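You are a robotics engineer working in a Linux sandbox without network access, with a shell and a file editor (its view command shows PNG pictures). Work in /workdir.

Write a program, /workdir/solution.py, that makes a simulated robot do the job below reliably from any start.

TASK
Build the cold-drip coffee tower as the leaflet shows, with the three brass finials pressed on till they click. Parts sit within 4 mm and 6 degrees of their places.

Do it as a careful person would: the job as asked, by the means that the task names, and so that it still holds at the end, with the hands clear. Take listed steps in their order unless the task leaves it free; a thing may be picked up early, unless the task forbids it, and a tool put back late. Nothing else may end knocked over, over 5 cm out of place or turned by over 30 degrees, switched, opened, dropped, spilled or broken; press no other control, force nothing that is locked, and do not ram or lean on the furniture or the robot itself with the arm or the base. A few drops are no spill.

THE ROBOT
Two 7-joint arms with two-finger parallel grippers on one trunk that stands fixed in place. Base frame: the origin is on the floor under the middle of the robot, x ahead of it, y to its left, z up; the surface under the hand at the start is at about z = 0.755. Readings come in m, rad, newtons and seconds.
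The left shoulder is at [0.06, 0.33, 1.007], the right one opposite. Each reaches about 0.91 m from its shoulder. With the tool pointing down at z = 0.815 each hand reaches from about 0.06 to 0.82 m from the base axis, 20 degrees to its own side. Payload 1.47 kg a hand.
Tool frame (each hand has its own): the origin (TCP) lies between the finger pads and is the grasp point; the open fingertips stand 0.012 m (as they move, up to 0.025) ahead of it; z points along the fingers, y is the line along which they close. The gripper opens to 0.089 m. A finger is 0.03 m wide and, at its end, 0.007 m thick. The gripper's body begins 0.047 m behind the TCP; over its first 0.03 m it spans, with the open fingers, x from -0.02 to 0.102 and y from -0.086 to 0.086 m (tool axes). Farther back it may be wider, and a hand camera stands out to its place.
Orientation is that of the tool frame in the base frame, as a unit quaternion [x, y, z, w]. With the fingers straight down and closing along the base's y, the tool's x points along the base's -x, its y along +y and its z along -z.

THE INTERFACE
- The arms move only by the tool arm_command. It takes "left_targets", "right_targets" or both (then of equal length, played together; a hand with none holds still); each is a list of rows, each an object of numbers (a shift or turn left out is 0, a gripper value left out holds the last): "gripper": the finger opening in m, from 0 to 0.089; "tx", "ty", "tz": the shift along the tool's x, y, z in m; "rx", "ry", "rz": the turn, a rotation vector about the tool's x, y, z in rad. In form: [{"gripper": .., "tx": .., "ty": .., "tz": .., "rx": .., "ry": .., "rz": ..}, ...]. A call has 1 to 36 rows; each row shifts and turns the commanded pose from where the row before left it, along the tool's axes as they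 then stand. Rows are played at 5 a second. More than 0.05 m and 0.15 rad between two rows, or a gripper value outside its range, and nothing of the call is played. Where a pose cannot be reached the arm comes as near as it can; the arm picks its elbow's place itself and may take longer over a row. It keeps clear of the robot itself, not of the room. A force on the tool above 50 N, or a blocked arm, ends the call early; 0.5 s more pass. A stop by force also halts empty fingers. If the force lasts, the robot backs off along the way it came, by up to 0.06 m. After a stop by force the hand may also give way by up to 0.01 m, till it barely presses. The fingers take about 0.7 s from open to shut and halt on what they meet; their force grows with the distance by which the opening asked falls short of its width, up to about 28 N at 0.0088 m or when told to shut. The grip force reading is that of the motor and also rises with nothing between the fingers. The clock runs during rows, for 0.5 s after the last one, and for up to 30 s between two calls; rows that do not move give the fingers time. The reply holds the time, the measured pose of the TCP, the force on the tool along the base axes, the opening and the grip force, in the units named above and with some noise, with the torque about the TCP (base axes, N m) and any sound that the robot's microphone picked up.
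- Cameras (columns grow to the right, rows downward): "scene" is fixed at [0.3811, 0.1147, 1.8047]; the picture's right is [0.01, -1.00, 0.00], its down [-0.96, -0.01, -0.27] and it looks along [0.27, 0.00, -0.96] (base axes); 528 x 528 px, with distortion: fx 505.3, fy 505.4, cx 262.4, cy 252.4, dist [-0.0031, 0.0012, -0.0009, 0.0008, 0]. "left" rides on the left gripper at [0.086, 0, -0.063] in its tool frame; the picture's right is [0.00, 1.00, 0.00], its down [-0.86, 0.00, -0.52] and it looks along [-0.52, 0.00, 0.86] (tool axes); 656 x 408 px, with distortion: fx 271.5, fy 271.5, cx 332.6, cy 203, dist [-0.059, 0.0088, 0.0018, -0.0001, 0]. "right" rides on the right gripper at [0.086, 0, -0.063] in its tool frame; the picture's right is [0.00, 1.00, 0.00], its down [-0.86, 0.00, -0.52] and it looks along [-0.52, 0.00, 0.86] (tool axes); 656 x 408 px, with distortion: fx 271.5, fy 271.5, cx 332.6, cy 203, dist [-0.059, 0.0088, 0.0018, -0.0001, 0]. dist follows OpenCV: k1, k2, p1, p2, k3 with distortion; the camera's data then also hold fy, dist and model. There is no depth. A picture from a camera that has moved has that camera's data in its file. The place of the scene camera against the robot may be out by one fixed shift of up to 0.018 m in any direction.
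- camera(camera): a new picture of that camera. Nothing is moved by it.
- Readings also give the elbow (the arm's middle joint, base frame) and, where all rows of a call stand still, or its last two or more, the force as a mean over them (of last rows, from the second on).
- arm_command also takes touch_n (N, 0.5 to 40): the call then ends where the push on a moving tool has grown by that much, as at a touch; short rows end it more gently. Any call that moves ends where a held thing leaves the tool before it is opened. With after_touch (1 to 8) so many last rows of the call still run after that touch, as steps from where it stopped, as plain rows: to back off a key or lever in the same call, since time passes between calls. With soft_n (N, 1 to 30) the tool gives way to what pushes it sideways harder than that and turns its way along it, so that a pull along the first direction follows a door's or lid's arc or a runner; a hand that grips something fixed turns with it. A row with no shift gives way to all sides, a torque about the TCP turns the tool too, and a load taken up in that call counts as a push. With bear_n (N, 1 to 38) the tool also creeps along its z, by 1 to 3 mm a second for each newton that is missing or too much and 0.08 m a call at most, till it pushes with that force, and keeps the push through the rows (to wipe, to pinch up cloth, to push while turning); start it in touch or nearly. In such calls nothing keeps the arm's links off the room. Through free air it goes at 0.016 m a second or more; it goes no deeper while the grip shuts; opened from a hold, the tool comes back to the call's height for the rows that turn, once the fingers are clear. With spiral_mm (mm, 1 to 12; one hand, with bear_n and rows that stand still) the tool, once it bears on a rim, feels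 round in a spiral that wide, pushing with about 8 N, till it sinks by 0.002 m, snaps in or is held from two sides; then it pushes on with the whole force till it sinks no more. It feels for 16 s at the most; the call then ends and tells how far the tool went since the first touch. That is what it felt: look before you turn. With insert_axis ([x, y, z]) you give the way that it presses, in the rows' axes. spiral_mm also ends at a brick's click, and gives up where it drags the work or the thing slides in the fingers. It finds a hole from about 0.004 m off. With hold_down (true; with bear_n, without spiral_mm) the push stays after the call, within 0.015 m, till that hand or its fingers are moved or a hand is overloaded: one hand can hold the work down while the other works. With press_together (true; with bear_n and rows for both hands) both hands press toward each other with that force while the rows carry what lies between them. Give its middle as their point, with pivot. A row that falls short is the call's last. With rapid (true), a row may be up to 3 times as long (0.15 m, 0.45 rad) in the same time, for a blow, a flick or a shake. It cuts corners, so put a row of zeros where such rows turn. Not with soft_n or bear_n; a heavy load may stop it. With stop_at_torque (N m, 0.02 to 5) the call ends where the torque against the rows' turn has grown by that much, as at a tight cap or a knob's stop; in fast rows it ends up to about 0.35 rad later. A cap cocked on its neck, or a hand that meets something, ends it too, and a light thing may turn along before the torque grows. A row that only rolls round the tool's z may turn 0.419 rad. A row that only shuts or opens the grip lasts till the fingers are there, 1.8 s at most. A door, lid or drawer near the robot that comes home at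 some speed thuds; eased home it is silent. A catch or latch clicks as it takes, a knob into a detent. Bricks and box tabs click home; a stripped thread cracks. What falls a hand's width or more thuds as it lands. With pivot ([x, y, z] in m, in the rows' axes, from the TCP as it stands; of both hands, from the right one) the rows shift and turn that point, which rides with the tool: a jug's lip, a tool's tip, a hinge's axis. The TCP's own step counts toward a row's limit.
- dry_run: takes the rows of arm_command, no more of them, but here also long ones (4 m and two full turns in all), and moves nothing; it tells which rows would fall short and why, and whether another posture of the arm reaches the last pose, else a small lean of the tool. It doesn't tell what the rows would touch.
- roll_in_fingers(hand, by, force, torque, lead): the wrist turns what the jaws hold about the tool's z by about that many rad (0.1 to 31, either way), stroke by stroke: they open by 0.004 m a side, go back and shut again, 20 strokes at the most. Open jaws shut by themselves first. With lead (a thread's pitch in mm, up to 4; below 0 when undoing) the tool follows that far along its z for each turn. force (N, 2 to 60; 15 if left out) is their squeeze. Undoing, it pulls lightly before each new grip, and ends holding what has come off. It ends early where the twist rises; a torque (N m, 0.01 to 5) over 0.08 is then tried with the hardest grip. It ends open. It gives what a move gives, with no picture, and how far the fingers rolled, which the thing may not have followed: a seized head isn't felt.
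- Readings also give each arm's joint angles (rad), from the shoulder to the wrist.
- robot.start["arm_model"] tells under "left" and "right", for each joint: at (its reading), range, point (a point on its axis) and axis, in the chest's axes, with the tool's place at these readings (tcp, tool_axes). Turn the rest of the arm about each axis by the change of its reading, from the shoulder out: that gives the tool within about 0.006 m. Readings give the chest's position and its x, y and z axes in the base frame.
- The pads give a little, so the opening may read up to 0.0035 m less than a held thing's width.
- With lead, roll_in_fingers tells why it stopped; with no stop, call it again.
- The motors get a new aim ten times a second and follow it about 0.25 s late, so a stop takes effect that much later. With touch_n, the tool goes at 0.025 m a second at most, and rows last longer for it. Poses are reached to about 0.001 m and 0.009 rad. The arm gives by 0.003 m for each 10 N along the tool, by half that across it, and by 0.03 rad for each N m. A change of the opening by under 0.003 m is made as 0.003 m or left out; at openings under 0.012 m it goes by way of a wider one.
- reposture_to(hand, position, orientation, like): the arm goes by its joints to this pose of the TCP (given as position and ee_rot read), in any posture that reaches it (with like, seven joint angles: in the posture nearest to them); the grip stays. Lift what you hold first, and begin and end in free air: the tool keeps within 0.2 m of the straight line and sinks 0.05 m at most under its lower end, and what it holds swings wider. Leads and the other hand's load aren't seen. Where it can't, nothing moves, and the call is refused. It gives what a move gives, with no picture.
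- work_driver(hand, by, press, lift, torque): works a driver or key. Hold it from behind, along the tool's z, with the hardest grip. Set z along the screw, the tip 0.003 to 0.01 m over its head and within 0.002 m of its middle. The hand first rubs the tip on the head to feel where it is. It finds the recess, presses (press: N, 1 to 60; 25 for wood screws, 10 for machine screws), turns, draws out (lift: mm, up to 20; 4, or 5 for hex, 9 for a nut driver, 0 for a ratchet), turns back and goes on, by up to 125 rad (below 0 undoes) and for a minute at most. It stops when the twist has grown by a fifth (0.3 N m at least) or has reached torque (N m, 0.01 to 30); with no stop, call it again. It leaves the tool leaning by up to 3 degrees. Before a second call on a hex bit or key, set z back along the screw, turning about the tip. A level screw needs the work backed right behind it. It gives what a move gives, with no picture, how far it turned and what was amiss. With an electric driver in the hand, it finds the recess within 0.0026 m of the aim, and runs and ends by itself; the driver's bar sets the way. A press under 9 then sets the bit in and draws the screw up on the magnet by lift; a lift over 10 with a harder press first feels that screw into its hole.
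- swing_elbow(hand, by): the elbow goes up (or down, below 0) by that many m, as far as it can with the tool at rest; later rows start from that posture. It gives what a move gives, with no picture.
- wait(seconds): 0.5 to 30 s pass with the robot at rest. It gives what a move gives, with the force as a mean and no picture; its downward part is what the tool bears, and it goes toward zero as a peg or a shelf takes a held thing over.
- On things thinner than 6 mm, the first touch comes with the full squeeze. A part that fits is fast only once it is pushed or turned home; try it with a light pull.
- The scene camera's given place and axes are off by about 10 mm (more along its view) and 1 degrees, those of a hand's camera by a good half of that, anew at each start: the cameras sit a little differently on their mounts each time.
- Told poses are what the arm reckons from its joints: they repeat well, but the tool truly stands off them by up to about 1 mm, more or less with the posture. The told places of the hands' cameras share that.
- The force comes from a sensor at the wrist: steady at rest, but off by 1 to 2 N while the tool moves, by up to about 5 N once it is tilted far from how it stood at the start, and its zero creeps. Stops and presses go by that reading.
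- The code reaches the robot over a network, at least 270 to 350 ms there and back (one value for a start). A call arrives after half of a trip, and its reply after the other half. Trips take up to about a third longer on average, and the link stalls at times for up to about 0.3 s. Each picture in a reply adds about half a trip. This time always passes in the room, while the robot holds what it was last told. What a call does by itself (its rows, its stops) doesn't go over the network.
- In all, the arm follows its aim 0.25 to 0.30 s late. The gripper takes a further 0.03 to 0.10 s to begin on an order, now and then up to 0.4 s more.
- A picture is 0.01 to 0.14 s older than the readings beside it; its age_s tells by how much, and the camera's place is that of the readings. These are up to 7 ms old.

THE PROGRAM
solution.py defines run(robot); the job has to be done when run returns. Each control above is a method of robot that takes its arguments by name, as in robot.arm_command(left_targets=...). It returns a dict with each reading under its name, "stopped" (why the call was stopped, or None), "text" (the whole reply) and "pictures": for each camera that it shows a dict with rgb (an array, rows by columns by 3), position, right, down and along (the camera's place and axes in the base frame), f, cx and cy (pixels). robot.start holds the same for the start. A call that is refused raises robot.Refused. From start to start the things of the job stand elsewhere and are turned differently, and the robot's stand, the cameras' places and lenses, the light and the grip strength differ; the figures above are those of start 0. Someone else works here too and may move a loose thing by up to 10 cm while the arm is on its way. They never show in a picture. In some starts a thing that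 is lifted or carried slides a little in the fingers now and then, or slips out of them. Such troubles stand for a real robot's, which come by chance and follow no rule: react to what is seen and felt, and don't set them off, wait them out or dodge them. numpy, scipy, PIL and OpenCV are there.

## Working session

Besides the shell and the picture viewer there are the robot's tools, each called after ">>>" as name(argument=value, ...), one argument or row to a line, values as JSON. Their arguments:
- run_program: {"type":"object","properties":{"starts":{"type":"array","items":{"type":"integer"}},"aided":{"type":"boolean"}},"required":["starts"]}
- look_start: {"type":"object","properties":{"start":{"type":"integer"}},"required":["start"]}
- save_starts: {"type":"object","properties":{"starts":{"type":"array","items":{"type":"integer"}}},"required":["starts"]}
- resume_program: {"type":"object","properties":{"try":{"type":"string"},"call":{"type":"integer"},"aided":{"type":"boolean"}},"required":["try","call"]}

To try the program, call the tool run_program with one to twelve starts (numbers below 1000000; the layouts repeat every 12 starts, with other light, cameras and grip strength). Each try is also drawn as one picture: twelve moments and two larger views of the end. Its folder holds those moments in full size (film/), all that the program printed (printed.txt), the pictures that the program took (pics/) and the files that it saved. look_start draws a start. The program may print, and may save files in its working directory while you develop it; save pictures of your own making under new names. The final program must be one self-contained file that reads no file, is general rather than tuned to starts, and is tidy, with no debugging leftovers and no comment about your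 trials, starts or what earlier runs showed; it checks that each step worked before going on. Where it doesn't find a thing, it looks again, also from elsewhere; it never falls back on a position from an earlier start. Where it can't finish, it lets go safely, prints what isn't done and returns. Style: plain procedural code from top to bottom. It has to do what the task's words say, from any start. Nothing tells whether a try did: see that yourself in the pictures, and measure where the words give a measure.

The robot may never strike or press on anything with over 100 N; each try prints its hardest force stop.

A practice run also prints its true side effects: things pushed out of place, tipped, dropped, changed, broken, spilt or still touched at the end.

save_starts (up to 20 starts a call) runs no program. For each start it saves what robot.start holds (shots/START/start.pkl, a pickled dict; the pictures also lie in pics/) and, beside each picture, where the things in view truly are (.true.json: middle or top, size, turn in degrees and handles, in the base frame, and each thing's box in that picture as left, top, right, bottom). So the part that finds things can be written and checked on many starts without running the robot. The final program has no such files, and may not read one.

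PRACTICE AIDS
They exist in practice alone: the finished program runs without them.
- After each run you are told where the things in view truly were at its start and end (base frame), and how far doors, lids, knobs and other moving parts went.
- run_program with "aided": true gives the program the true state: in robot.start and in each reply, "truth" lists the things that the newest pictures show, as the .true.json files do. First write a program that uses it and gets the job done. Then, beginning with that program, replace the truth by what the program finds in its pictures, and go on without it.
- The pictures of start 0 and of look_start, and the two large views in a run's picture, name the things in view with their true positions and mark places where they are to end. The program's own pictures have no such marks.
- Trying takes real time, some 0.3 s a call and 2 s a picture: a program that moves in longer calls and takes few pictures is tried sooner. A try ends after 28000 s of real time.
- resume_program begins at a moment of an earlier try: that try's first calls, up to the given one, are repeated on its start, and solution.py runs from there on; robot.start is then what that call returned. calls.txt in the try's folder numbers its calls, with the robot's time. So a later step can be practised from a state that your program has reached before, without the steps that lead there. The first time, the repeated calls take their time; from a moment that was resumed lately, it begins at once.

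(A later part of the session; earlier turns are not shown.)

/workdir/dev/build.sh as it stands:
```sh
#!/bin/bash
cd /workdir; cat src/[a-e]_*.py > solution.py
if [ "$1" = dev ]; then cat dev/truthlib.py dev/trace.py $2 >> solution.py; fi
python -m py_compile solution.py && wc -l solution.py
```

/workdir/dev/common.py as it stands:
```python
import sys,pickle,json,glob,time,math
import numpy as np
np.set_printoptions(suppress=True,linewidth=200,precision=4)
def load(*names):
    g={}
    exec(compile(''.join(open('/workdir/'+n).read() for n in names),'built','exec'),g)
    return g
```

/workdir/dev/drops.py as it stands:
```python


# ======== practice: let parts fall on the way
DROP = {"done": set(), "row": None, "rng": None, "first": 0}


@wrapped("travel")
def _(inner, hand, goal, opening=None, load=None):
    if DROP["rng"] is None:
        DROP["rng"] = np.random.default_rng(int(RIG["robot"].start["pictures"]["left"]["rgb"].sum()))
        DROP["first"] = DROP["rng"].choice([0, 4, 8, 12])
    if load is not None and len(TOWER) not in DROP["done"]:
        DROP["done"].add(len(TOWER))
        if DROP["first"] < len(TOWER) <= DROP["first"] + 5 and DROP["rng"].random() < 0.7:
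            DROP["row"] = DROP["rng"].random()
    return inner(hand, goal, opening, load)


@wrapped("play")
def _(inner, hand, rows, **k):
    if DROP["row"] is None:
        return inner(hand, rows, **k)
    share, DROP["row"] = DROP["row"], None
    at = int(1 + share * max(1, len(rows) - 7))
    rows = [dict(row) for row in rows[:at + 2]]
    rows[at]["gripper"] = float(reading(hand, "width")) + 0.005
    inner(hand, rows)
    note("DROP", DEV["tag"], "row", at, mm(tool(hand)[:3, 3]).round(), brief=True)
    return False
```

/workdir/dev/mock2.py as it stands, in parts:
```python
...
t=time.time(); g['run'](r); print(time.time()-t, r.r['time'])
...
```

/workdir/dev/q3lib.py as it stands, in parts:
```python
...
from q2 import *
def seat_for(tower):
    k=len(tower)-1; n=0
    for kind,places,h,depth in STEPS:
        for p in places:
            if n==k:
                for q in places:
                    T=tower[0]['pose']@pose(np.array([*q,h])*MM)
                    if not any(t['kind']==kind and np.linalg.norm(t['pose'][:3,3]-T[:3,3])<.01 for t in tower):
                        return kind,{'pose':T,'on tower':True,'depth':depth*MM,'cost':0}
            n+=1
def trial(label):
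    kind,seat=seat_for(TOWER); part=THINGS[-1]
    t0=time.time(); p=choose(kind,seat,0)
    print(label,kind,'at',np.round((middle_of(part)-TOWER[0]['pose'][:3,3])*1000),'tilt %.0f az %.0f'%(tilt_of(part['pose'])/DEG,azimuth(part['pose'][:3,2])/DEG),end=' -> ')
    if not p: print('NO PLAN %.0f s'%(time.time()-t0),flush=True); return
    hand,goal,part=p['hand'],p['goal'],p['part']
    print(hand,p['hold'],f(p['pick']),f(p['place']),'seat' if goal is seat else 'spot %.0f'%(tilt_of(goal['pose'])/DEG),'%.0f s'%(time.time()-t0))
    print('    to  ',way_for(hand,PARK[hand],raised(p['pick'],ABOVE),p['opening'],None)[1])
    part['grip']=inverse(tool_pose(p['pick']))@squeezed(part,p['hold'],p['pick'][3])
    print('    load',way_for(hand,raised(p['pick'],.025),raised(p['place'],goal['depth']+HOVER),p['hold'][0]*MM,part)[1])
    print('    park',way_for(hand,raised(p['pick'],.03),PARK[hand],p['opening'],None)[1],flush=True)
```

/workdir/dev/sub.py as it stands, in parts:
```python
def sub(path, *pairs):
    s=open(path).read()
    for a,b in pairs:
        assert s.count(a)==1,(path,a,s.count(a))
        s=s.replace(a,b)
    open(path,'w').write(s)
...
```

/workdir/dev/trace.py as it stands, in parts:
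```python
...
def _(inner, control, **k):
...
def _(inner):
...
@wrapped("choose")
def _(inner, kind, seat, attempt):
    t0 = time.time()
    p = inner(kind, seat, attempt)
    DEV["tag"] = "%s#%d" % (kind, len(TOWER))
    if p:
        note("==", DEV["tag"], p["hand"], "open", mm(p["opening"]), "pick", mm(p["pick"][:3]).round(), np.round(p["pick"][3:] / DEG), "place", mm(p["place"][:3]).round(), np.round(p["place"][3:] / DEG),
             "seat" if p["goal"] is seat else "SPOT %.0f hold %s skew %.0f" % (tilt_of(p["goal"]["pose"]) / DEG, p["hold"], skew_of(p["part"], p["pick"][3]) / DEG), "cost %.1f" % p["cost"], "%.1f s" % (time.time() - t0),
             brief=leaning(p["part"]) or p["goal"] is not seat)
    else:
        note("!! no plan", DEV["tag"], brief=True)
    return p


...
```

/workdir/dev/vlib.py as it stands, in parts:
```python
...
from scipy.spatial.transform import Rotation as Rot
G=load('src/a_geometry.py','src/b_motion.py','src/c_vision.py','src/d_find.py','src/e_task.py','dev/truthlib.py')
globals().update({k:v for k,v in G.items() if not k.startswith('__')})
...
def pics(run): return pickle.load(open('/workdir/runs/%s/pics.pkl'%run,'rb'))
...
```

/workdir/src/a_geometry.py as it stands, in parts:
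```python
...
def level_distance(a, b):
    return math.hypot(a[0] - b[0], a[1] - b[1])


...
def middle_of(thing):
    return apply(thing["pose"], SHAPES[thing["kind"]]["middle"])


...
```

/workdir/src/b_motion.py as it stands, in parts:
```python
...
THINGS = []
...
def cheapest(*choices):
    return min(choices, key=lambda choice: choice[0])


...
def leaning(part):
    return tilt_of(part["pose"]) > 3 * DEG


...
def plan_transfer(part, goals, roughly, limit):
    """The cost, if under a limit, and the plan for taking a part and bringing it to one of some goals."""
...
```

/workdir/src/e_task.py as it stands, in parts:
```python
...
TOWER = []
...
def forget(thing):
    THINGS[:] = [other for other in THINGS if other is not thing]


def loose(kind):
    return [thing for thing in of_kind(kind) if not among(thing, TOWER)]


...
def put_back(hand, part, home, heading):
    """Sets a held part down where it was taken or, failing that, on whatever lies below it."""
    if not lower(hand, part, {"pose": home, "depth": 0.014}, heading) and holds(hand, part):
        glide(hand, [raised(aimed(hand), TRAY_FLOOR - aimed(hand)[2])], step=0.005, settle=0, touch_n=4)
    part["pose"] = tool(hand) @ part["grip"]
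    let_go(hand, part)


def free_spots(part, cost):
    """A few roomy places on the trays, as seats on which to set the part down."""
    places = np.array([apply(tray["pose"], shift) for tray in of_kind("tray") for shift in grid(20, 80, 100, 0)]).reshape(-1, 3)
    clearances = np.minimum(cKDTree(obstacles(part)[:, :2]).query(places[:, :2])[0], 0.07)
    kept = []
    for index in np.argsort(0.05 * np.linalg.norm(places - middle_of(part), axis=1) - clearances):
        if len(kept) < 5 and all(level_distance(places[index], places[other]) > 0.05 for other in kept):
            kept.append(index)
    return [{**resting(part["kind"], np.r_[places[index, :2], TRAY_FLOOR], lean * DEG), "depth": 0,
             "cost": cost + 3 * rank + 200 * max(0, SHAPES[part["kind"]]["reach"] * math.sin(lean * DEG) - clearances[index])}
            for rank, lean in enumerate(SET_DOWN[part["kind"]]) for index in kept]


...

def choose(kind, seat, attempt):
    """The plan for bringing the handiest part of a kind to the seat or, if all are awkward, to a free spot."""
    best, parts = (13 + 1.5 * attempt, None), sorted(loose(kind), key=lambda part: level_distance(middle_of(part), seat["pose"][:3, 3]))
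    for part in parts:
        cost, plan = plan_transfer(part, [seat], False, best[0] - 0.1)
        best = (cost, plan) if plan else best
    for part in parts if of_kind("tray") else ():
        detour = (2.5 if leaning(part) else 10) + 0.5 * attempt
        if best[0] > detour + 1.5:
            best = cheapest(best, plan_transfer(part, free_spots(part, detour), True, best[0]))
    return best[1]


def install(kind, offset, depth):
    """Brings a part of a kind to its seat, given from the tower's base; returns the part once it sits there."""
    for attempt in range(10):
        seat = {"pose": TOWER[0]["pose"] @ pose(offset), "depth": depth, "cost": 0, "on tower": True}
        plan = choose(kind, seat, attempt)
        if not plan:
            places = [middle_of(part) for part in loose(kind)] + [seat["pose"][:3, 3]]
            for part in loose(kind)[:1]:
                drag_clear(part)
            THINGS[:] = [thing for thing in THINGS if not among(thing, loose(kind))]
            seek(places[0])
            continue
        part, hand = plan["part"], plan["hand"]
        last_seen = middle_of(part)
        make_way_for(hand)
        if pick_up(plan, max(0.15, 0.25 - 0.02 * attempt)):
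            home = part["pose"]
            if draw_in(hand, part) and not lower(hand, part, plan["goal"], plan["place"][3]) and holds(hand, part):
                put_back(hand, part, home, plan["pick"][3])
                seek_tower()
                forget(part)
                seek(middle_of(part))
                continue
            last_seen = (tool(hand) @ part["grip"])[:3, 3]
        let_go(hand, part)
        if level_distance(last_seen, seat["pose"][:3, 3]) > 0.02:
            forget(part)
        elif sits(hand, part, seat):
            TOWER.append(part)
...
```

View /workdir/runs/018_start1211/film.png

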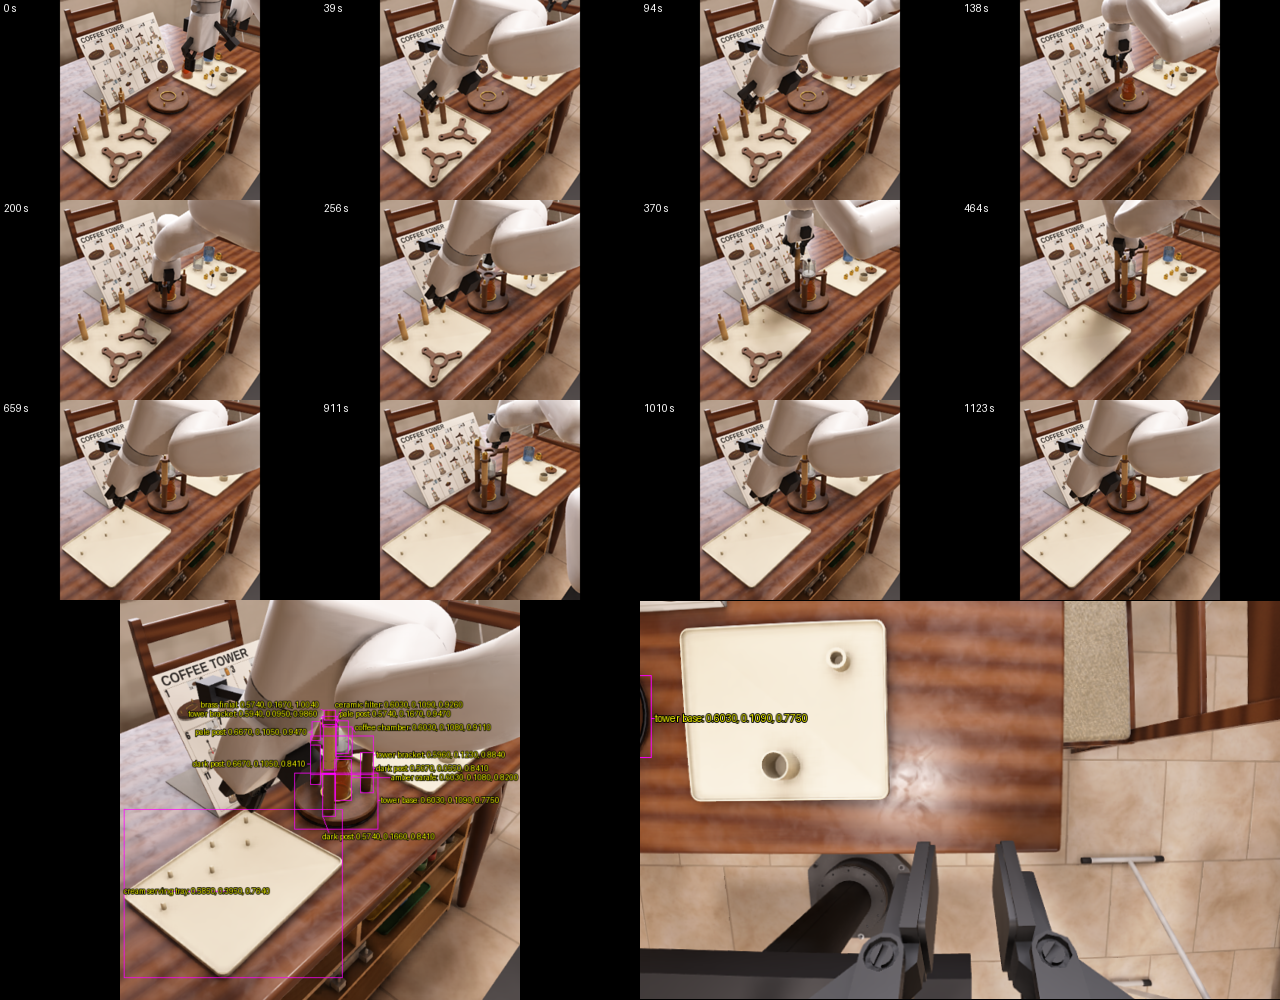

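```bash
cd /workdir && dev/build.sh dev dev/drops.py && cp -r src src_v6
```

```text
1815 solution.py
```

>>> run_program(
  starts=[2400,2401,2402,2403,2404,2405,2406,2407],
)

```text
start 2400: the program ran to its end; ended at 1589 s after 400 calls; force stops 0; side effects: none; picture: runs/019_start2400/film.png
truly, at the start (base frame, m): tower base middle [0.677, 0.092, 0.775], turned -93.0 degrees; dark post middle [0.684, 0.523, 0.822], turned -88.0 degrees; pale post middle [0.734, 0.472, 0.818], turned -88.0 degrees; dark post middle [0.687, 0.418, 0.822], turned -88.0 degrees; pale post middle [0.737, 0.374, 0.818], turned -88.0 degrees; dark post middle [0.689, 0.328, 0.822], turned -88.0 degrees; pale post middle [0.739, 0.284, 0.818], turned -88.0 degrees; tower bracket middle [0.584, 0.466, 0.765], turned -88.0 degrees; tower bracket middle [0.611, 0.349, 0.765], turned -28.0 degrees; amber carafe middle [0.713, -0.115, 0.801], turned -92.0 degrees; coffee chamber middle [0.71, -0.205, 0.794], turned -92.0 degrees; ceramic filter middle [0.578, -0.116, 0.793], turned -92.0 degrees; drip nozzle middle [0.779, -0.202, 0.775], turned -89.0 degrees; water reservoir middle [0.708, -0.295, 0.803], turned -92.0 degrees; reservoir lid middle [0.573, -0.296, 0.773], turned -92.0 degrees; brass finial middle [0.634, -0.158, 0.773], turned -92.0 degrees
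truly, at the end (base frame, m): tower base middle [0.677, 0.092, 0.775], turned -93.0 degrees; dark post middle [0.648, 0.15, 0.841], turned -145.0 degrees; pale post middle [0.641, 0.038, 0.947], turned -146.0 degrees; dark post middle [0.641, 0.039, 0.841], turned -105.0 degrees; pale post middle [0.75, 0.192, 0.766], turned 10.0 degrees; dark post middle [0.741, 0.088, 0.841], turned -138.0 degrees; pale post middle [0.741, 0.088, 0.947], turned -128.0 degrees; tower bracket middle [0.584, 0.466, 0.765], turned -88.0 degrees; tower bracket middle [0.669, 0.107, 0.884], turned 27.0 degrees; amber carafe middle [0.677, 0.093, 0.82], turned -47.0 degrees; coffee chamber middle [0.677, 0.093, 0.911], turned -2.0 degrees; ceramic filter middle [0.677, 0.093, 0.926], turned -47.0 degrees; drip nozzle middle [0.779, -0.202, 0.775], turned -89.0 degrees; water reservoir middle [0.708, -0.295, 0.803], turned -92.0 degrees; reservoir lid middle [0.573, -0.296, 0.773], turned -92.0 degrees; brass finial middle [0.634, -0.158, 0.773], turned -92.0 degrees
Not done: placing the pale post, bracket, finial, nozzle, reservoir, lid.

real 4278 s

start 2401: the program ran to its end; ended at 3124 s after 1062 calls; force stops 0; side effects: ct high on the floor; picture: runs/019_start2401/film.png
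truly, at the start (base frame, m): tower base middle [0.677, -0.034, 0.775], turned -97.0 degrees; dark post middle [0.679, 0.369, 0.822], turned -87.0 degrees; pale post middle [0.731, 0.319, 0.818], turned -87.0 degrees; dark post middle [0.685, 0.264, 0.822], turned -87.0 degrees; pale post middle [0.736, 0.222, 0.818], turned -87.0 degrees; dark post middle [0.69, 0.174, 0.822], turned -87.0 degrees; pale post middle [0.742, 0.132, 0.818], turned -87.0 degrees; tower bracket middle [0.58, 0.309, 0.765], turned -87.0 degrees; tower bracket middle [0.611, 0.192, 0.765], turned -27.0 degrees; amber carafe middle [0.71, -0.25, 0.801], turned -90.0 degrees; coffee chamber middle [0.71, -0.34, 0.794], turned -90.0 degrees; ceramic filter middle [0.575, -0.255, 0.793], turned -90.0 degrees; drip nozzle middle [0.657, -0.498, 0.775], turned -119.0 degrees; water reservoir middle [0.71, -0.43, 0.803], turned -90.0 degrees; reservoir lid middle [0.575, -0.435, 0.773], turned -90.0 degrees; brass finial middle [0.632, -0.295, 0.773], turned -90.0 degrees
truly, at the end (base frame, m): tower base middle [0.677, -0.034, 0.775], turned -97.0 degrees; dark post middle [0.651, 0.025, 0.841], turned -124.0 degrees; pale post middle [0.741, -0.042, 0.947], turned -56.0 degrees; dark post middle [0.639, -0.086, 0.841], turned -149.0 degrees; pale post middle [0.639, -0.086, 0.947], turned 32.0 degrees; dark post middle [0.741, -0.042, 0.841], turned -135.0 degrees; pale post middle [0.484, 0.145, 0.011], turned -134.0 degrees; tower bracket middle [0.58, 0.309, 0.765], turned -87.0 degrees; tower bracket middle [0.671, -0.019, 0.884], turned 23.0 degrees; amber carafe middle [0.677, -0.035, 0.82], turned -114.0 degrees; coffee chamber middle [0.677, -0.034, 0.911], turned -51.0 degrees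; ceramic filter middle [0.677, -0.034, 0.926], turned 177.0 degrees; drip nozzle middle [0.657, -0.498, 0.775], turned -119.0 degrees; water reservoir middle [0.71, -0.43, 0.803], turned -90.0 degrees; reservoir lid middle [0.575, -0.435, 0.773], turned -90.0 degrees; brass finial middle [0.632, -0.295, 0.773], turned -90.0 degrees
Not done: placing the pale post, bracket, finial, nozzle, reservoir, lid.

real 5784 s

start 2402: the program ran to its end; ended at 1036 s after 353 calls; force stops 0; side effects: none; picture: runs/019_start2402/film.png
truly, at the start (base frame, m): tower base middle [0.606, 0.007, 0.775], turned -91.0 degrees; dark post middle [0.641, 0.439, 0.822], turned -93.0 degrees; pale post middle [0.687, 0.384, 0.818], turned -93.0 degrees; dark post middle [0.635, 0.334, 0.822], turned -93.0 degrees; pale post middle [0.681, 0.287, 0.818], turned -93.0 degrees; dark post middle [0.629, 0.244, 0.822], turned -93.0 degrees; pale post middle [0.676, 0.197, 0.818], turned -93.0 degrees; tower bracket middle [0.536, 0.391, 0.765], turned -93.0 degrees; tower bracket middle [0.553, 0.272, 0.765], turned -33.0 degrees; amber carafe middle [0.66, -0.2, 0.801], turned -90.0 degrees; coffee chamber middle [0.66, -0.29, 0.794], turned -90.0 degrees; ceramic filter middle [0.525, -0.205, 0.793], turned -90.0 degrees; drip nozzle middle [0.432, -0.247, 0.775], turned 96.0 degrees; water reservoir middle [0.66, -0.38, 0.803], turned -90.0 degrees; reservoir lid middle [0.525, -0.385, 0.773], turned -90.0 degrees; brass finial middle [0.582, -0.245, 0.773], turned -90.0 degrees
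truly, at the end (base frame, m): tower base middle [0.606, 0.007, 0.775], turned -91.0 degrees; dark post middle [0.575, 0.063, 0.841], turned -151.0 degrees; pale post middle [0.575, 0.064, 0.947], turned -120.0 degrees; dark post middle [0.573, -0.048, 0.841], turned -180.0 degrees; pale post middle [0.573, -0.048, 0.947], turned -130.0 degrees; dark post middle [0.67, 0.006, 0.841], turned -131.0 degrees; pale post middle [0.671, 0.006, 0.947], turned -61.0 degrees; tower bracket middle [0.623, 0.007, 0.986], turned -91.0 degrees; tower bracket middle [0.599, 0.021, 0.884], turned 29.0 degrees; amber carafe middle [0.607, 0.007, 0.82], turned -108.0 degrees; coffee chamber middle [0.607, 0.007, 0.911], turned -18.0 degrees; ceramic filter middle [0.606, 0.007, 0.926], turned 12.0 degrees; drip nozzle middle [0.607, 0.008, 0.989], turned -91.0 degrees; brass finial middle [0.671, 0.006, 1.004], turned -131.0 degrees; cream serving tray middle [0.586, 0.322, 0.764], turned -93.0 degrees; cream serving tray middle [0.59, -0.295, 0.771], turned -90.0 degrees
The tower is built and its three finials have clicked.

real 2521 s

start 2403: the program ran to its end; ended at 1017 s after 246 calls; force stops 0; side effects: none; picture: runs/019_start2403/film.png
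truly, at the start (base frame, m): tower base middle [0.611, -0.031, 0.775], turned -86.0 degrees; dark post middle [0.642, 0.373, 0.822], turned -96.0 degrees; pale post middle [0.685, 0.315, 0.818], turned -96.0 degrees; dark post middle [0.631, 0.268, 0.822], turned -96.0 degrees; pale post middle [0.675, 0.218, 0.818], turned -96.0 degrees; dark post middle [0.621, 0.179, 0.822], turned -96.0 degrees; pale post middle [0.665, 0.129, 0.818], turned -96.0 degrees; tower bracket middle [0.535, 0.33, 0.765], turned -96.0 degrees; tower bracket middle [0.546, 0.21, 0.765], turned -36.0 degrees; amber carafe middle [0.66, -0.25, 0.801], turned -90.0 degrees; coffee chamber middle [0.66, -0.34, 0.794], turned -90.0 degrees; ceramic filter middle [0.525, -0.255, 0.793], turned -90.0 degrees; drip nozzle middle [0.48, -0.302, 0.778], turned -70.0 degrees; water reservoir middle [0.66, -0.43, 0.803], turned -90.0 degrees; reservoir lid middle [0.525, -0.435, 0.773], turned -90.0 degrees; brass finial middle [0.582, -0.295, 0.773], turned -90.0 degrees
truly, at the end (base frame, m): tower base middle [0.611, -0.031, 0.775], turned -86.0 degrees; dark post middle [0.583, -0.088, 0.841], turned 112.0 degrees; pale post middle [0.683, 0.319, 0.818], turned -97.0 degrees; dark post middle [0.675, -0.026, 0.841], turned -67.0 degrees; pale post middle [0.671, 0.222, 0.818], turned -85.0 degrees; dark post middle [0.644, 0.187, 0.771], turned 173.0 degrees; pale post middle [0.661, 0.132, 0.818], turned -97.0 degrees; tower bracket middle [0.533, 0.334, 0.765], turned -97.0 degrees; tower bracket middle [0.542, 0.215, 0.765], turned -36.0 degrees; amber carafe middle [0.611, -0.031, 0.82], turned -111.0 degrees; coffee chamber middle [0.66, -0.34, 0.794], turned -90.0 degrees;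 ceramic filter middle [0.525, -0.255, 0.793], turned -90.0 degrees; drip nozzle middle [0.48, -0.302, 0.778], turned -70.0 degrees; water reservoir middle [0.66, -0.43, 0.803], turned -90.0 degrees; reservoir lid middle [0.525, -0.435, 0.773], turned -90.0 degrees; brass finial middle [0.582, -0.295, 0.773], turned -90.0 degrees
Not done: placing the dark post, bracket, chamber, filter, pale post, bracket, finial, nozzle, reservoir, lid.

real 3983 s

start 2404: the program ran to its end; ended at 1297 s after 404 calls; force stops 0; side effects: none; picture: runs/019_start2404/film.png
truly, at the start (base frame, m): tower base middle [0.625, 0.049, 0.775], turned -86.0 degrees; dark post middle [0.646, 0.465, 0.822], turned -93.0 degrees; pale post middle [0.692, 0.41, 0.818], turned -93.0 degrees; dark post middle [0.641, 0.36, 0.822], turned -93.0 degrees; pale post middle [0.688, 0.313, 0.818], turned -93.0 degrees; dark post middle [0.636, 0.27, 0.822], turned -93.0 degrees; pale post middle [0.683, 0.223, 0.818], turned -93.0 degrees; tower bracket middle [0.542, 0.416, 0.765], turned -93.0 degrees; tower bracket middle [0.56, 0.297, 0.765], turned -33.0 degrees; amber carafe middle [0.66, -0.15, 0.801], turned -90.0 degrees; coffee chamber middle [0.66, -0.24, 0.794], turned -90.0 degrees; ceramic filter middle [0.525, -0.155, 0.793], turned -90.0 degrees; drip nozzle middle [0.752, -0.282, 0.775], turned -50.0 degrees; water reservoir middle [0.66, -0.33, 0.803], turned -90.0 degrees; reservoir lid middle [0.525, -0.335, 0.773], turned -90.0 degrees; brass finial middle [0.582, -0.195, 0.773], turned -90.0 degrees
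truly, at the end (base frame, m): tower base middle [0.625, 0.049, 0.775], turned -86.0 degrees; dark post middle [0.588, 0.102, 0.841], turned -136.0 degrees; pale post middle [0.597, -0.009, 0.947], turned -135.0 degrees; dark post middle [0.597, -0.009, 0.841], turned 165.0 degrees; pale post middle [0.588, 0.103, 0.947], turned 121.0 degrees; dark post middle [0.689, 0.054, 0.841], turned -126.0 degrees; pale post middle [0.689, 0.054, 0.947], turned -146.0 degrees; tower bracket middle [0.618, 0.035, 0.986], turned 155.0 degrees; tower bracket middle [0.615, 0.063, 0.884], turned 34.0 degrees; amber carafe middle [0.624, 0.049, 0.82], turned -106.0 degrees; coffee chamber middle [0.624, 0.05, 0.911], turned -16.0 degrees; ceramic filter middle [0.625, 0.05, 0.926], turned -63.0 degrees; drip nozzle middle [0.624, 0.05, 0.989], turned -56.0 degrees; water reservoir middle [0.624, 0.05, 1.039], turned -6.0 degrees; reservoir lid middle [0.625, 0.05, 1.088], turned 4.0 degrees; brass finial middle [0.689, 0.054, 1.004], turned -129.0 degrees
The tower is built and its three finials have clicked.

real 3301 s

start 2405: the program ran to its end; ended at 998 s after 339 calls; force stops 0; side effects: none; picture: runs/019_start2405/film.png
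truly, at the start (base frame, m): tower base middle [0.605, -0.023, 0.775], turned -95.0 degrees; dark post middle [0.641, 0.414, 0.822], turned -94.0 degrees; pale post middle [0.686, 0.359, 0.818], turned -94.0 degrees; dark post middle [0.634, 0.309, 0.822], turned -94.0 degrees; pale post middle [0.68, 0.261, 0.818], turned -94.0 degrees; dark post middle [0.628, 0.219, 0.822], turned -94.0 degrees; pale post middle [0.674, 0.171, 0.818], turned -94.0 degrees; tower bracket middle [0.536, 0.366, 0.765], turned -94.0 degrees; tower bracket middle [0.552, 0.247, 0.765], turned -34.0 degrees; amber carafe middle [0.66, -0.2, 0.801], turned -90.0 degrees; coffee chamber middle [0.66, -0.29, 0.794], turned -90.0 degrees; ceramic filter middle [0.525, -0.205, 0.793], turned -90.0 degrees; drip nozzle middle [0.433, -0.358, 0.775], turned 149.0 degrees; water reservoir middle [0.66, -0.38, 0.803], turned -90.0 degrees; reservoir lid middle [0.525, -0.385, 0.773], turned -90.0 degrees; brass finial middle [0.582, -0.245, 0.773], turned -90.0 degrees
truly, at the end (base frame, m): tower base middle [0.605, -0.023, 0.775], turned -95.0 degrees; dark post middle [0.568, -0.075, 0.841], turned -122.0 degrees; pale post middle [0.577, 0.036, 0.947], turned -123.0 degrees; dark post middle [0.578, 0.036, 0.841], turned -107.0 degrees; pale post middle [0.568, -0.076, 0.947], turned -122.0 degrees; dark post middle [0.669, -0.028, 0.841], turned -154.0 degrees; pale post middle [0.669, -0.028, 0.947], turned -154.0 degrees; tower bracket middle [0.621, -0.024, 0.884], turned -95.0 degrees; tower bracket middle [0.595, -0.036, 0.986], turned -35.0 degrees; amber carafe middle [0.604, -0.023, 0.82], turned -106.0 degrees; coffee chamber middle [0.605, -0.023, 0.911], turned -20.0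 degrees; ceramic filter middle [0.605, -0.022, 0.926], turned -90.0 degrees; drip nozzle middle [0.605, -0.023, 0.989], turned 118.0 degrees; water reservoir middle [0.605, -0.022, 1.039], turned -11.0 degrees; reservoir lid middle [0.605, -0.022, 1.088], turned 9.0 degrees; brass finial middle [0.669, -0.028, 1.004], turned -144.0 degrees
The tower is built and its three finials have clicked.

real 2585 s

start 2406: the program ran to its end; ended at 1034 s after 364 calls; force stops 0; side effects: none; picture: runs/019_start2406/film.png
truly, at the start (base frame, m): tower base middle [0.65, 0.102, 0.775], turned -100.0 degrees; dark post middle [0.673, 0.522, 0.822], turned -85.0 degrees; pale post middle [0.727, 0.475, 0.818], turned -85.0 degrees; dark post middle [0.683, 0.418, 0.822], turned -85.0 degrees; pale post middle [0.736, 0.377, 0.818], turned -85.0 degrees; dark post middle [0.691, 0.328, 0.822], turned -85.0 degrees; pale post middle [0.744, 0.288, 0.818], turned -85.0 degrees; tower bracket middle [0.577, 0.459, 0.765], turned -85.0 degrees; tower bracket middle [0.611, 0.344, 0.765], turned -25.0 degrees; amber carafe middle [0.717, -0.119, 0.801], turned -94.0 degrees; coffee chamber middle [0.71, -0.209, 0.794], turned -94.0 degrees; ceramic filter middle [0.582, -0.114, 0.793], turned -94.0 degrees; drip nozzle middle [0.534, -0.368, 0.775], turned -81.0 degrees; water reservoir middle [0.704, -0.298, 0.803], turned -94.0 degrees; reservoir lid middle [0.569, -0.293, 0.773], turned -94.0 degrees; brass finial middle [0.636, -0.158, 0.773], turned -94.0 degrees
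truly, at the end (base frame, m): tower base middle [0.65, 0.102, 0.775], turned -100.0 degrees; dark post middle [0.628, 0.162, 0.841], turned -151.0 degrees; pale post middle [0.628, 0.163, 0.947], turned -111.0 degrees; dark post middle [0.608, 0.053, 0.841], turned -112.0 degrees; pale post middle [0.608, 0.052, 0.947], turned -111.0 degrees; dark post middle [0.713, 0.09, 0.841], turned -135.0 degrees; pale post middle [0.713, 0.09, 0.947], turned -135.0 degrees; tower bracket middle [0.666, 0.098, 0.986], turned -101.0 degrees; tower bracket middle [0.644, 0.117, 0.884], turned 19.0 degrees; amber carafe middle [0.65, 0.102, 0.82], turned -108.0 degrees; coffee chamber middle [0.649, 0.102, 0.911], turned -18.0 degrees; ceramic filter middle [0.65, 0.102, 0.926], turned 2.0 degrees; drip nozzle middle [0.65, 0.102, 0.989], turned -28.0 degrees; water reservoir middle [0.65, 0.102, 1.039], turned -27.0 degrees; reservoir lid middle [0.65, 0.101, 1.088], turned -111.0 degrees; brass finial middle [0.713, 0.09, 1.004], turned -132.0 degrees
The tower is built and its three finials have clicked.

real 2457 s

start 2407: the program ran to its end; ended at 953 s after 325 calls; force stops 0; side effects: none; picture: runs/019_start2407/film.png
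truly, at the start (base frame, m): tower base middle [0.589, -0.027, 0.775], turned -82.0 degrees; dark post middle [0.634, 0.373, 0.822], turned -90.0 degrees; pale post middle [0.684, 0.321, 0.818], turned -90.0 degrees; dark post middle [0.635, 0.268, 0.822], turned -90.0 degrees; pale post middle [0.685, 0.223, 0.818], turned -90.0 degrees; dark post middle [0.636, 0.178, 0.822], turned -90.0 degrees; pale post middle [0.685, 0.133, 0.818], turned -90.0 degrees; tower bracket middle [0.533, 0.318, 0.765], turned -90.0 degrees; tower bracket middle [0.558, 0.2, 0.765], turned -30.0 degrees; amber carafe middle [0.67, -0.254, 0.801], turned -91.0 degrees; coffee chamber middle [0.669, -0.344, 0.794], turned -91.0 degrees; ceramic filter middle [0.535, -0.257, 0.793], turned -91.0 degrees; drip nozzle middle [0.417, -0.395, 0.775], turned -124.0 degrees; water reservoir middle [0.667, -0.434, 0.803], turned -91.0 degrees; reservoir lid middle [0.532, -0.437, 0.773], turned -91.0 degrees; brass finial middle [0.591, -0.298, 0.773], turned -91.0 degrees
truly, at the end (base frame, m): tower base middle [0.589, -0.027, 0.775], turned -82.0 degrees; dark post middle [0.565, -0.087, 0.841], turned 171.0 degrees; pale post middle [0.549, 0.023, 0.947], turned -121.0 degrees; dark post middle [0.653, -0.018, 0.841], turned -120.0 degrees; pale post middle [0.565, -0.087, 0.947], turned -119.0 degrees; dark post middle [0.549, 0.023, 0.841], turned 7.0 degrees; pale post middle [0.653, -0.018, 0.947], turned -130.0 degrees; tower bracket middle [0.583, -0.042, 0.986], turned 158.0 degrees; tower bracket middle [0.579, -0.015, 0.884], turned 39.0 degrees; amber carafe middle [0.589, -0.027, 0.82], turned -111.0 degrees; coffee chamber middle [0.589, -0.028, 0.911], turned -20.0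 degrees; ceramic filter middle [0.589, -0.027, 0.926], turned 19.0 degrees; drip nozzle middle [0.59, -0.027, 0.989], turned -155.0 degrees; water reservoir middle [0.589, -0.027, 1.039], turned -31.0 degrees; reservoir lid middle [0.589, -0.027, 1.088], turned -111.0 degrees; brass finial middle [0.653, -0.018, 1.004], turned -132.0 degrees
The tower is built and its three finials have clicked.

real 2370 s
```

```bash
cd /workdir; grep -c DROP runs/019*/brief.txt; for s in 2400 2403; do echo "--- $s"; cut -c1-175 runs/019_start$s/brief.txt | sed 's/np.float64//' | head -44; done
```

```text
runs/019_start2400/brief.txt:1
runs/019_start2401/brief.txt:4
runs/019_start2402/brief.txt:4
runs/019_start2403/brief.txt:2
runs/019_start2404/brief.txt:4
runs/019_start2405/brief.txt:3
runs/019_start2406/brief.txt:4
runs/019_start2407/brief.txt:2
--- 2400

  56.2 survey True pics 12 lacking [] real 496 s
 266.4 recognise 1 59 s [('chamber', [705.0, -149.0, 794.0], 0, 0.61)]
 412.5 !! pale post#9 thud 
 412.5 DROP pale post#9 row 9 [ 687.  208. 1072.]
 412.5   lower pale post#9 False tries 0 foot-seat [ 48.2 168.7  95.8]
 429.9 recognise 1 45 s [('pale post', [779.0, 194.0, 766.0], 90, (0.78))]
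 481.1 !! no plan pale post#10
 481.1 !! == drag pale post#10 [779. 194. 766.] stroke [-1.   -0.01  0.  ] cost 2.1 left [-60.  36.]
 522.8 !! == drag pale post#10 [770. 194. 766.] stroke [-1.   -0.01  0.  ] cost 0.8 left [-60.  30.]
 550.4 recognise 1 53 s [('pale post', [758.0, 194.0, 766.0], 91, (0.71))]
 550.4 == pale post#10 left open 47.8 pick [758. 208. 785.] [-79.  36.] place [ 689. -128.  790.] [-8. 37.] SPOT 90 hold (22, 28, 46) skew -10 cost 10.1 46.2 s
 593.5 !! == plain pale post#10 [758. 208. 810.] [ 689. -128.  818.] NONE goal 0.00 13.4 s
 593.5 !! == winding pale post#10 [758. 208. 810.] [ 689. -128.  818.] None 19.1 s
 593.5 !! == winding pale post#10 [758. 208. 810.] [ 689. -128.  818.] None 21.1 s
 593.5 !! == plain pale post#10 [758. 208. 810.] [ 689. -128.  818.] NONE goal 0.00 25.7 s
 593.5 !! == winding pale post#10 [758. 208. 810.] [ 689. -128.  818.] None 20.2 s
 593.5 !! == winding pale post#10 [758. 208. 810.] [ 689. -128.  818.] None 15.1 s
 593.5 !! == plain pale post#10 [758. 208. 810.] [ 689. -128.  818.] NONE goal 0.00 19.2 s
 593.5 !! == winding pale post#10 [758. 208. 810.] [ 689. -128.  818.] None 13.1 s
 593.5 !! == winding pale post#10 [758. 208. 810.] [ 689. -128.  818.] None 20.7 s
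 593.5 !! == plain pale post#10 [758. 208. 810.] [ 689. -128.  818.] NONE goal 0.00 26.2 s
 593.5 !! == winding pale post#10 [758. 208. 810.] [ 689. -128.  818.] None 13.3 s
 593.5 !! == winding pale post#10 [758. 208. 810.] [ 689. -128.  818.] None 10.0 s
 593.5 !! == plain pale post#10 [758. 208. 810.] [ 689. -128.  818.] NONE goal 0.00 11.9 s
 593.5 !! == winding pale post#10 [758. 208. 810.] [ 689. -128.  818.] None 8.2 s
 593.5 !! == winding pale post#10 [758. 208. 810.] [ 689. -128.  818.] None 15.8 s
 593.5 !! == plain pale post#10 [758. 208. 810.] [ 689. -128.  818.] NONE goal 0.00 26.2 s
 593.5 !! == winding pale post#10 [758. 208. 810.] [ 689. -128.  818.] None 20.8 s
 593.5 !! == winding pale post#10 [758. 208. 810.] [ 689. -128.  818.] None 21.5 s
 593.5   lower pale post#10 False tries 0 foot-seat [104.7 381.1  20.6]
 663.3 recognise 1 33 s [('pale post', [755.0, 193.0, 766.0], 91, (0.72))]
 663.3 == pale post#10 left open 42.0 pick [753. 207. 785.] [-80.  30.] place [ 690. -126.  790.] [-18.  31.] SPOT 90 hold (22, 28, 46) skew 0 cost 8.7 28.0 s
 706.8 !! == plain pale post#10 [753. 206. 810.] [ 690. -126.  818.] NONE goal 0.00 6.8 s
 706.8 !! == winding pale post#10 [753. 206. 810.] [ 690. -126.  818.] None 7.5 s
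 706.8 !! == winding pale post#10 [753. 206. 810.] [ 690. -126.  818.] None 8.2 s
 706.8 !! == plain pale post#10 [753. 206. 810.] [ 690. -126.  818.] NONE goal 0.00 6.5 s
 706.8 !! == winding pale post#10 [753. 206. 810.] [ 690. -126.  818.] None 9.5 s
 706.8 !! == winding pale post#10 [753. 206. 810.] [ 690. -126.  818.] None 8.9 s
 706.8 !! == plain pale post#10 [753. 206. 810.] [ 690. -126.  818.] NONE goal 0.00 9.6 s
 706.8 !! == winding pale post#10 [753. 206. 810.] [ 690. -126.  818.] None 12.3 s
 706.8 !! == winding pale post#10 [753. 206. 810.] [ 690. -126.  818.] None 12.0 s
 706.8 !! == plain pale post#10 [753. 206. 810.] [ 690. -126.  818.] NONE goal 0.00 10.1 s
 706.8 !! == winding pale post#10 [753. 206. 810.] [ 690. -126.  818.] None 11.7 s
--- 2403

  58.1 survey True pics 12 lacking [] real 526 s
 137.2 !! dark post#2 thud 
 137.2 DROP dark post#2 row 5 [645.  76. 955.]
 137.2   lower dark post#2 False tries 0 foot-seat [-45.4 101.1  81.6]
 150.6 recognise 1 51 s [('dark post', [639.0, 188.0, 769.0], 89, (0.64))]
 235.1 !! dark post#3 thud 
 235.1 DROP dark post#3 row 6 [618. 209. 980.]
 235.1   lower dark post#3 False tries 0 foot-seat [ 37.4 296.7 106.2]
 248.6 recognise 1 99 s [('dark post', [596.0, 179.0, 771.0], 90, (0.7))]
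 248.6 == dark post#3 left open 31.0 pick [598. 155. 786.] [-84.   0.] place [572. -98. 865.] [41. 90.] seat cost 14.0 208.2 s
 303.0 recognise 1 116 s [('dark post', [595.0, 179.0, 771.0], 90, (0.68))]
 303.0 == dark post#3 left open 31.0 pick [598. 155. 786.] [-84.   0.] place [571. -99. 865.] [41. 90.] seat cost 14.1 198.5 s
 357.6 recognise 1 111 s [('dark post', [596.0, 179.0, 771.0], 90, (0.67))]
 357.6 == dark post#3 left open 31.0 pick [598. 155. 786.] [-83.   0.] place [571. -99. 865.] [41. 90.] seat cost 14.8 176.2 s
 442.9   lower dark post#3 True tries 4 foot-seat [-0.4  0.7 -0.9]
 446.9 !! no plan dark post#4
 446.9 !! == drag dark post#4 [639. 188. 769.] stroke [-0.99  0.16  0.  ] cost 3.1 left [96. 18.]
 496.9 !! == drag dark post#4 [637. 187. 769.] stroke [-0.99  0.16  0.  ] cost 2.5 left [96. 18.]
 527.1 recognise 1 69 s [('dark post', [646.0, 186.0, 770.0], 90, (0.7))]
 527.1 !! no plan dark post#4
 527.1 !! == drag dark post#4 [646. 186. 770.] stroke [-1.    0.08  0.  ] cost 20.1 left [-125.   18.]
 566.0 recognise 1 106 s [('dark post', [646.0, 186.0, 770.0], 90, (0.7))]
 566.0 !! no plan dark post#4
 566.0 !! == drag dark post#4 [646. 186. 770.] stroke [-1.    0.08  0.  ] cost 20.3 left [-125.   18.]
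 605.0 recognise 1 74 s [('dark post', [646.0, 186.0, 770.0], 90, (0.7))]
 605.0 !! no plan dark post#4
 605.0 !! == drag dark post#4 [646. 186. 770.] stroke [-1.    0.08  0.  ] cost 20.3 left [105.  18.]
 644.0 recognise 1 53 s [('dark post', [646.0, 186.0, 770.0], 90, (0.71))]
 644.0 !! no plan dark post#4
 644.0 !! == drag dark post#4 [646. 186. 770.] stroke [-1.    0.08  0.  ] cost 20.2 left [105.  18.]
 682.8 recognise 1 47 s [('dark post', [646.0, 186.0, 769.0], 90, (0.71))]
 682.8 !! no plan dark post#4
 682.8 !! == drag dark post#4 [646. 186. 769.] stroke [-1.    0.08  0.  ] cost 18.2 left [-125.   18.]
 721.6 recognise 1 51 s [('dark post', [646.0, 186.0, 770.0], 90, (0.71))]
 721.6 !! no plan dark post#4
 721.6 !! == drag dark post#4 [646. 186. 770.] stroke [-1.    0.08  0.  ] cost 21.2 left [-125.   18.]
 760.3 recognise 1 56 s [('dark post', [646.0, 186.0, 770.0], 91, (0.7))]
 760.3 !! no plan dark post#4
 760.3 !! == drag dark post#4 [646. 186. 770.] stroke [-1.    0.08  0.  ] cost 8.8 left [-115.   18.]
 812.5 !! == drag dark post#4 [638. 187. 770.] stroke [-1.    0.08  0.  ] cost 2.5 left [-115.   18.]
 842.0 recognise 1 50 s [('dark post', [646.0, 186.0, 770.0], 90, (0.72))]
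 842.0 == dark post#4 left open 74.7 pick [640. 137. 790.] [45. 36.] place [ 632. -216.  790.] [-68.  36.] SPOT 90 hold (22, -4, 16) skew 40 cost 24.5 64.0 s
 904.5 recognise 2 89 s [('pale post', [671.0, 222.0, 818.0], 0, 0.65), ('dark post', [644.0, 187.0, 770.0], 90, (0.6))]
```

```bash
cd /workdir && python - <<'EOF'
import sys; sys.path.insert(0,'dev')
from sub import *
sub('src/e_task.py',
('''def free_spots(part, cost):
    """A few roomy places on the trays, as seats on which to set the part down."""''',
'''def free_spots(part, cost, shunned):
    """A few roomy places on the trays, away from some shunned ones, as seats on which to set the part down."""'''),
('''        if len(kept) < 5 and all(level_distance(places[index], places[other]) > 0.05 for other in kept):
''','''        apart = all(level_distance(places[index], places[other]) > 0.05 for other in kept)
        if len(kept) < 5 and apart and all(level_distance(places[index], other) > 0.15 for other in shunned):
'''),
('def choose(kind, seat, attempt):','def choose(kind, seat, attempt, shunned):'),
('(13 + 1.5 * attempt, None)','(min(13 + 4 * attempt, 25), None)'),
('''        if best[0] > detour + 1.5:
            best = cheapest(best, plan_transfer(part, free_spots(part, detour), True, best[0]))
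''','''        spots = free_spots(part, detour, shunned) if best[0] > detour + 1.5 else []
        best = cheapest(best, plan_transfer(part, spots, True, best[0])) if spots else best
'''),
('''    for attempt in range(10):
''','''    shunned = []
    for attempt in range(10):
'''),
('plan = choose(kind, seat, attempt)','plan = choose(kind, seat, attempt, shunned)'),
('''                put_back(hand, part, home, plan["pick"][3])
''','''                put_back(hand, part, home, plan["pick"][3])
                shunned += [] if plan["goal"] is seat else [middle_of(plan["goal"])]
'''))
sub('src/e_task.py',('spots = free_spots(part, detour, shunned) if','goals = free_spots(part, detour, shunned) if'),('plan_transfer(part, spots, True, best[0])) if spots else','plan_transfer(part, goals, True, best[0])) if goals else'))
sub('dev/trace.py',('def _(inner, kind, seat, attempt):','def _(inner, kind, seat, attempt, shunned):'),('p = inner(kind, seat, attempt)','p = inner(kind, seat, attempt, shunned)'))
sub('dev/q3lib.py',('choose(kind,seat,0)','choose(kind,seat,ATT[0],SHUN)'),('def seat_for','ATT,SHUN=[0],[]\ndef seat_for'))
EOF
dev/build.sh; grep "== pale" runs/019_start2400/brief.txt | grep -v '!!' | cut -c1-150
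cat > dev/w8.py <<'EOF'
from q2 import *
from q3lib import *
P=pics('019_start2400')
p=[p for p in P if sum(p['tower'])==10 and any(t['kind']=='pale post' and leaning(t) and middle_of(t)[0]<.757 for t in p['things'])][0]
THINGS[:]=[dict(t) for t in p['things']]; TOWER[:]=[t for t,fl in zip(THINGS,p['tower']) if fl]; TOWER.sort(key=lambda t:t['kind']!='base')
part=loose('pale post')[0]; forget(part); THINGS.append(part)
ATT[0]=2; SHUN.append(np.array([.7,-.13,.77])); trial('shun')
EOF
cd dev; export OMP_NUM_THREADS=1 OPENBLAS_NUM_THREADS=1; (timeout 280 python mock2.py 3 2>&1 | tail -3) & timeout 280 python w8.py; wait
```

```text
1547 solution.py
 550.4 == pale post#10 left open 47.8 pick [758. 208. 785.] [-79.  36.] place [ 689. -128.  790.] [-8. 37.] SPOT 90 hold (22, 28, 46) skew -10 cost 10
 663.3 == pale post#10 left open 42.0 pick [753. 207. 785.] [-80.  30.] place [ 690. -126.  790.] [-18.  31.] SPOT 90 hold (22, 28, 46) skew 0 cost 8.
 777.1 == pale post#10 left open 42.0 pick [753. 207. 786.] [-80.  30.] place [ 690. -126.  790.] [-18.  30.] SPOT 90 hold (22, 28, 46) skew -0 cost 9
 890.4 == pale post#10 left open 42.0 pick [752. 207. 784.] [-80.  30.] place [ 690. -126.  790.] [-18.  30.] SPOT 90 hold (22, 28, 46) skew -0 cost 9
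1002.5 == pale post#10 left open 42.0 pick [754. 207. 785.] [-80.  24.] place [ 691. -124.  789.] [-28.  25.] SPOT 90 hold (22, 28, 46) skew -0 cost 1
1115.7 == pale post#10 left open 42.0 pick [748. 206. 784.] [-80.  24.] place [ 691. -124.  789.] [-28.  25.] SPOT 90 hold (22, 28, 46) skew 0 cost 10
1228.3 == pale post#10 left open 42.0 pick [748. 206. 786.] [-80.  24.] place [ 691. -124.  789.] [-28.  25.] SPOT 90 hold (22, 28, 46) skew -0 cost 1
1341.0 == pale post#10 left open 42.0 pick [747. 206. 785.] [-80.  24.] place [ 691. -124.  790.] [-28.  25.] SPOT 90 hold (22, 28, 46) skew 0 cost 11
1453.7 == pale post#10 left open 42.0 pick [746. 206. 786.] [-80.  30.] place [ 690. -126.  790.] [-18.  30.] SPOT 90 hold (22, 28, 46) skew 0 cost 12
shun pale post at [ 79. 100.  11.] tilt 91 az -80 -> left (22, 28, 46) [753, 206, 785, -80, 24] [593, 329, 790, 61, 25] spot 90 15 s
    to   plain n13 room 25 (ends 40 25) gap 1000 strain 0.56 swerve 0 0.1s
    load plain n22 room 25 (ends 25 40) gap 19 strain 0.53 swerve 0 0.6s
    park plain n13 room 19 (ends 19 40) gap 1000 strain 0.43 swerve 0 0.1s
    print('\n'.join(l for l in g['LOG'] if '==' in l))
                               ~^^^^^^^
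KeyError: 'LOG'
```

```bash
cd /workdir && dev/build.sh dev >/dev/null && cd dev && export OMP_NUM_THREADS=1 OPENBLAS_NUM_THREADS=1; (timeout 200 python mock2.py 3 2>&1 | tail -4 | cut -c1-160) & (timeout 200 python mock2.py 0 2>&1 | tail -4 | cut -c1-160); wait; cd .. && dev/build.sh && rm -rf src_v6 && cp -r src src_v6 && cp solution.py /tmp/solution_v6.py && md5sum solution.py && python -m pyflakes solution.py 2>&1 | head; grep -n "pickle\|open(\|DROP\|truth" solution.py; diff /tmp/solution_v5.py solution.py | grep '^[<>]' | wc -l; awk 'length>140' solution.py | wc -l
```

```text
 392.6 == finial#14 right open 39.0 pick [ 580. -391.  790.] [-60.  12.] place [ 578.  -91. 1021.] [25. 12.] seat cost 0.7 4.5 s
 427.6 == nozzle#15 right open 46.4 pick [ 496. -279.  798.] [ 54. -18.] place [ 608.  -38. 1023.] [69. 47.] seat cost 0.7 1.3 s
 454.0 == reservoir#16 right open 76.0 pick [ 658. -431.  822.] [40. 18.] place [ 608.  -32. 1058.] [29. 18.] seat cost 0.1 0.9 s
 480.2 == lid#17 right open 36.0 pick [ 524. -436.  801.] [50. 24.] place [ 609.  -32. 1117.] [29. 24.] seat cost 0.2 1.1 s
 408.8 == finial#14 right open 39.0 pick [ 630. -210.  792.] [70. 24.] place [ 638.   36. 1023.] [32. 24.] seat cost 0.8 3.8 s
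 445.4 == nozzle#15 right open 46.4 pick [ 773. -199.  811.] [-30.  36.] place [ 672.   90. 1025.] [24. 36.] seat cost 0.2 1.3 s
 469.8 == reservoir#16 right open 76.0 pick [ 704. -299.  823.] [50. 36.] place [ 672.   89. 1060.] [34. 36.] seat cost 0.3 1.1 s
 495.6 == lid#17 right open 36.0 pick [ 569. -290.  800.] [-60.  42.] place [ 672.   89. 1117.] [34. 42.] seat cost 0.6 1.3 s
1547 solution.py
0a0a9ca8d266747e2363f696015f0e21  solution.py
python3.13: No module named pyflakes
93
3
```

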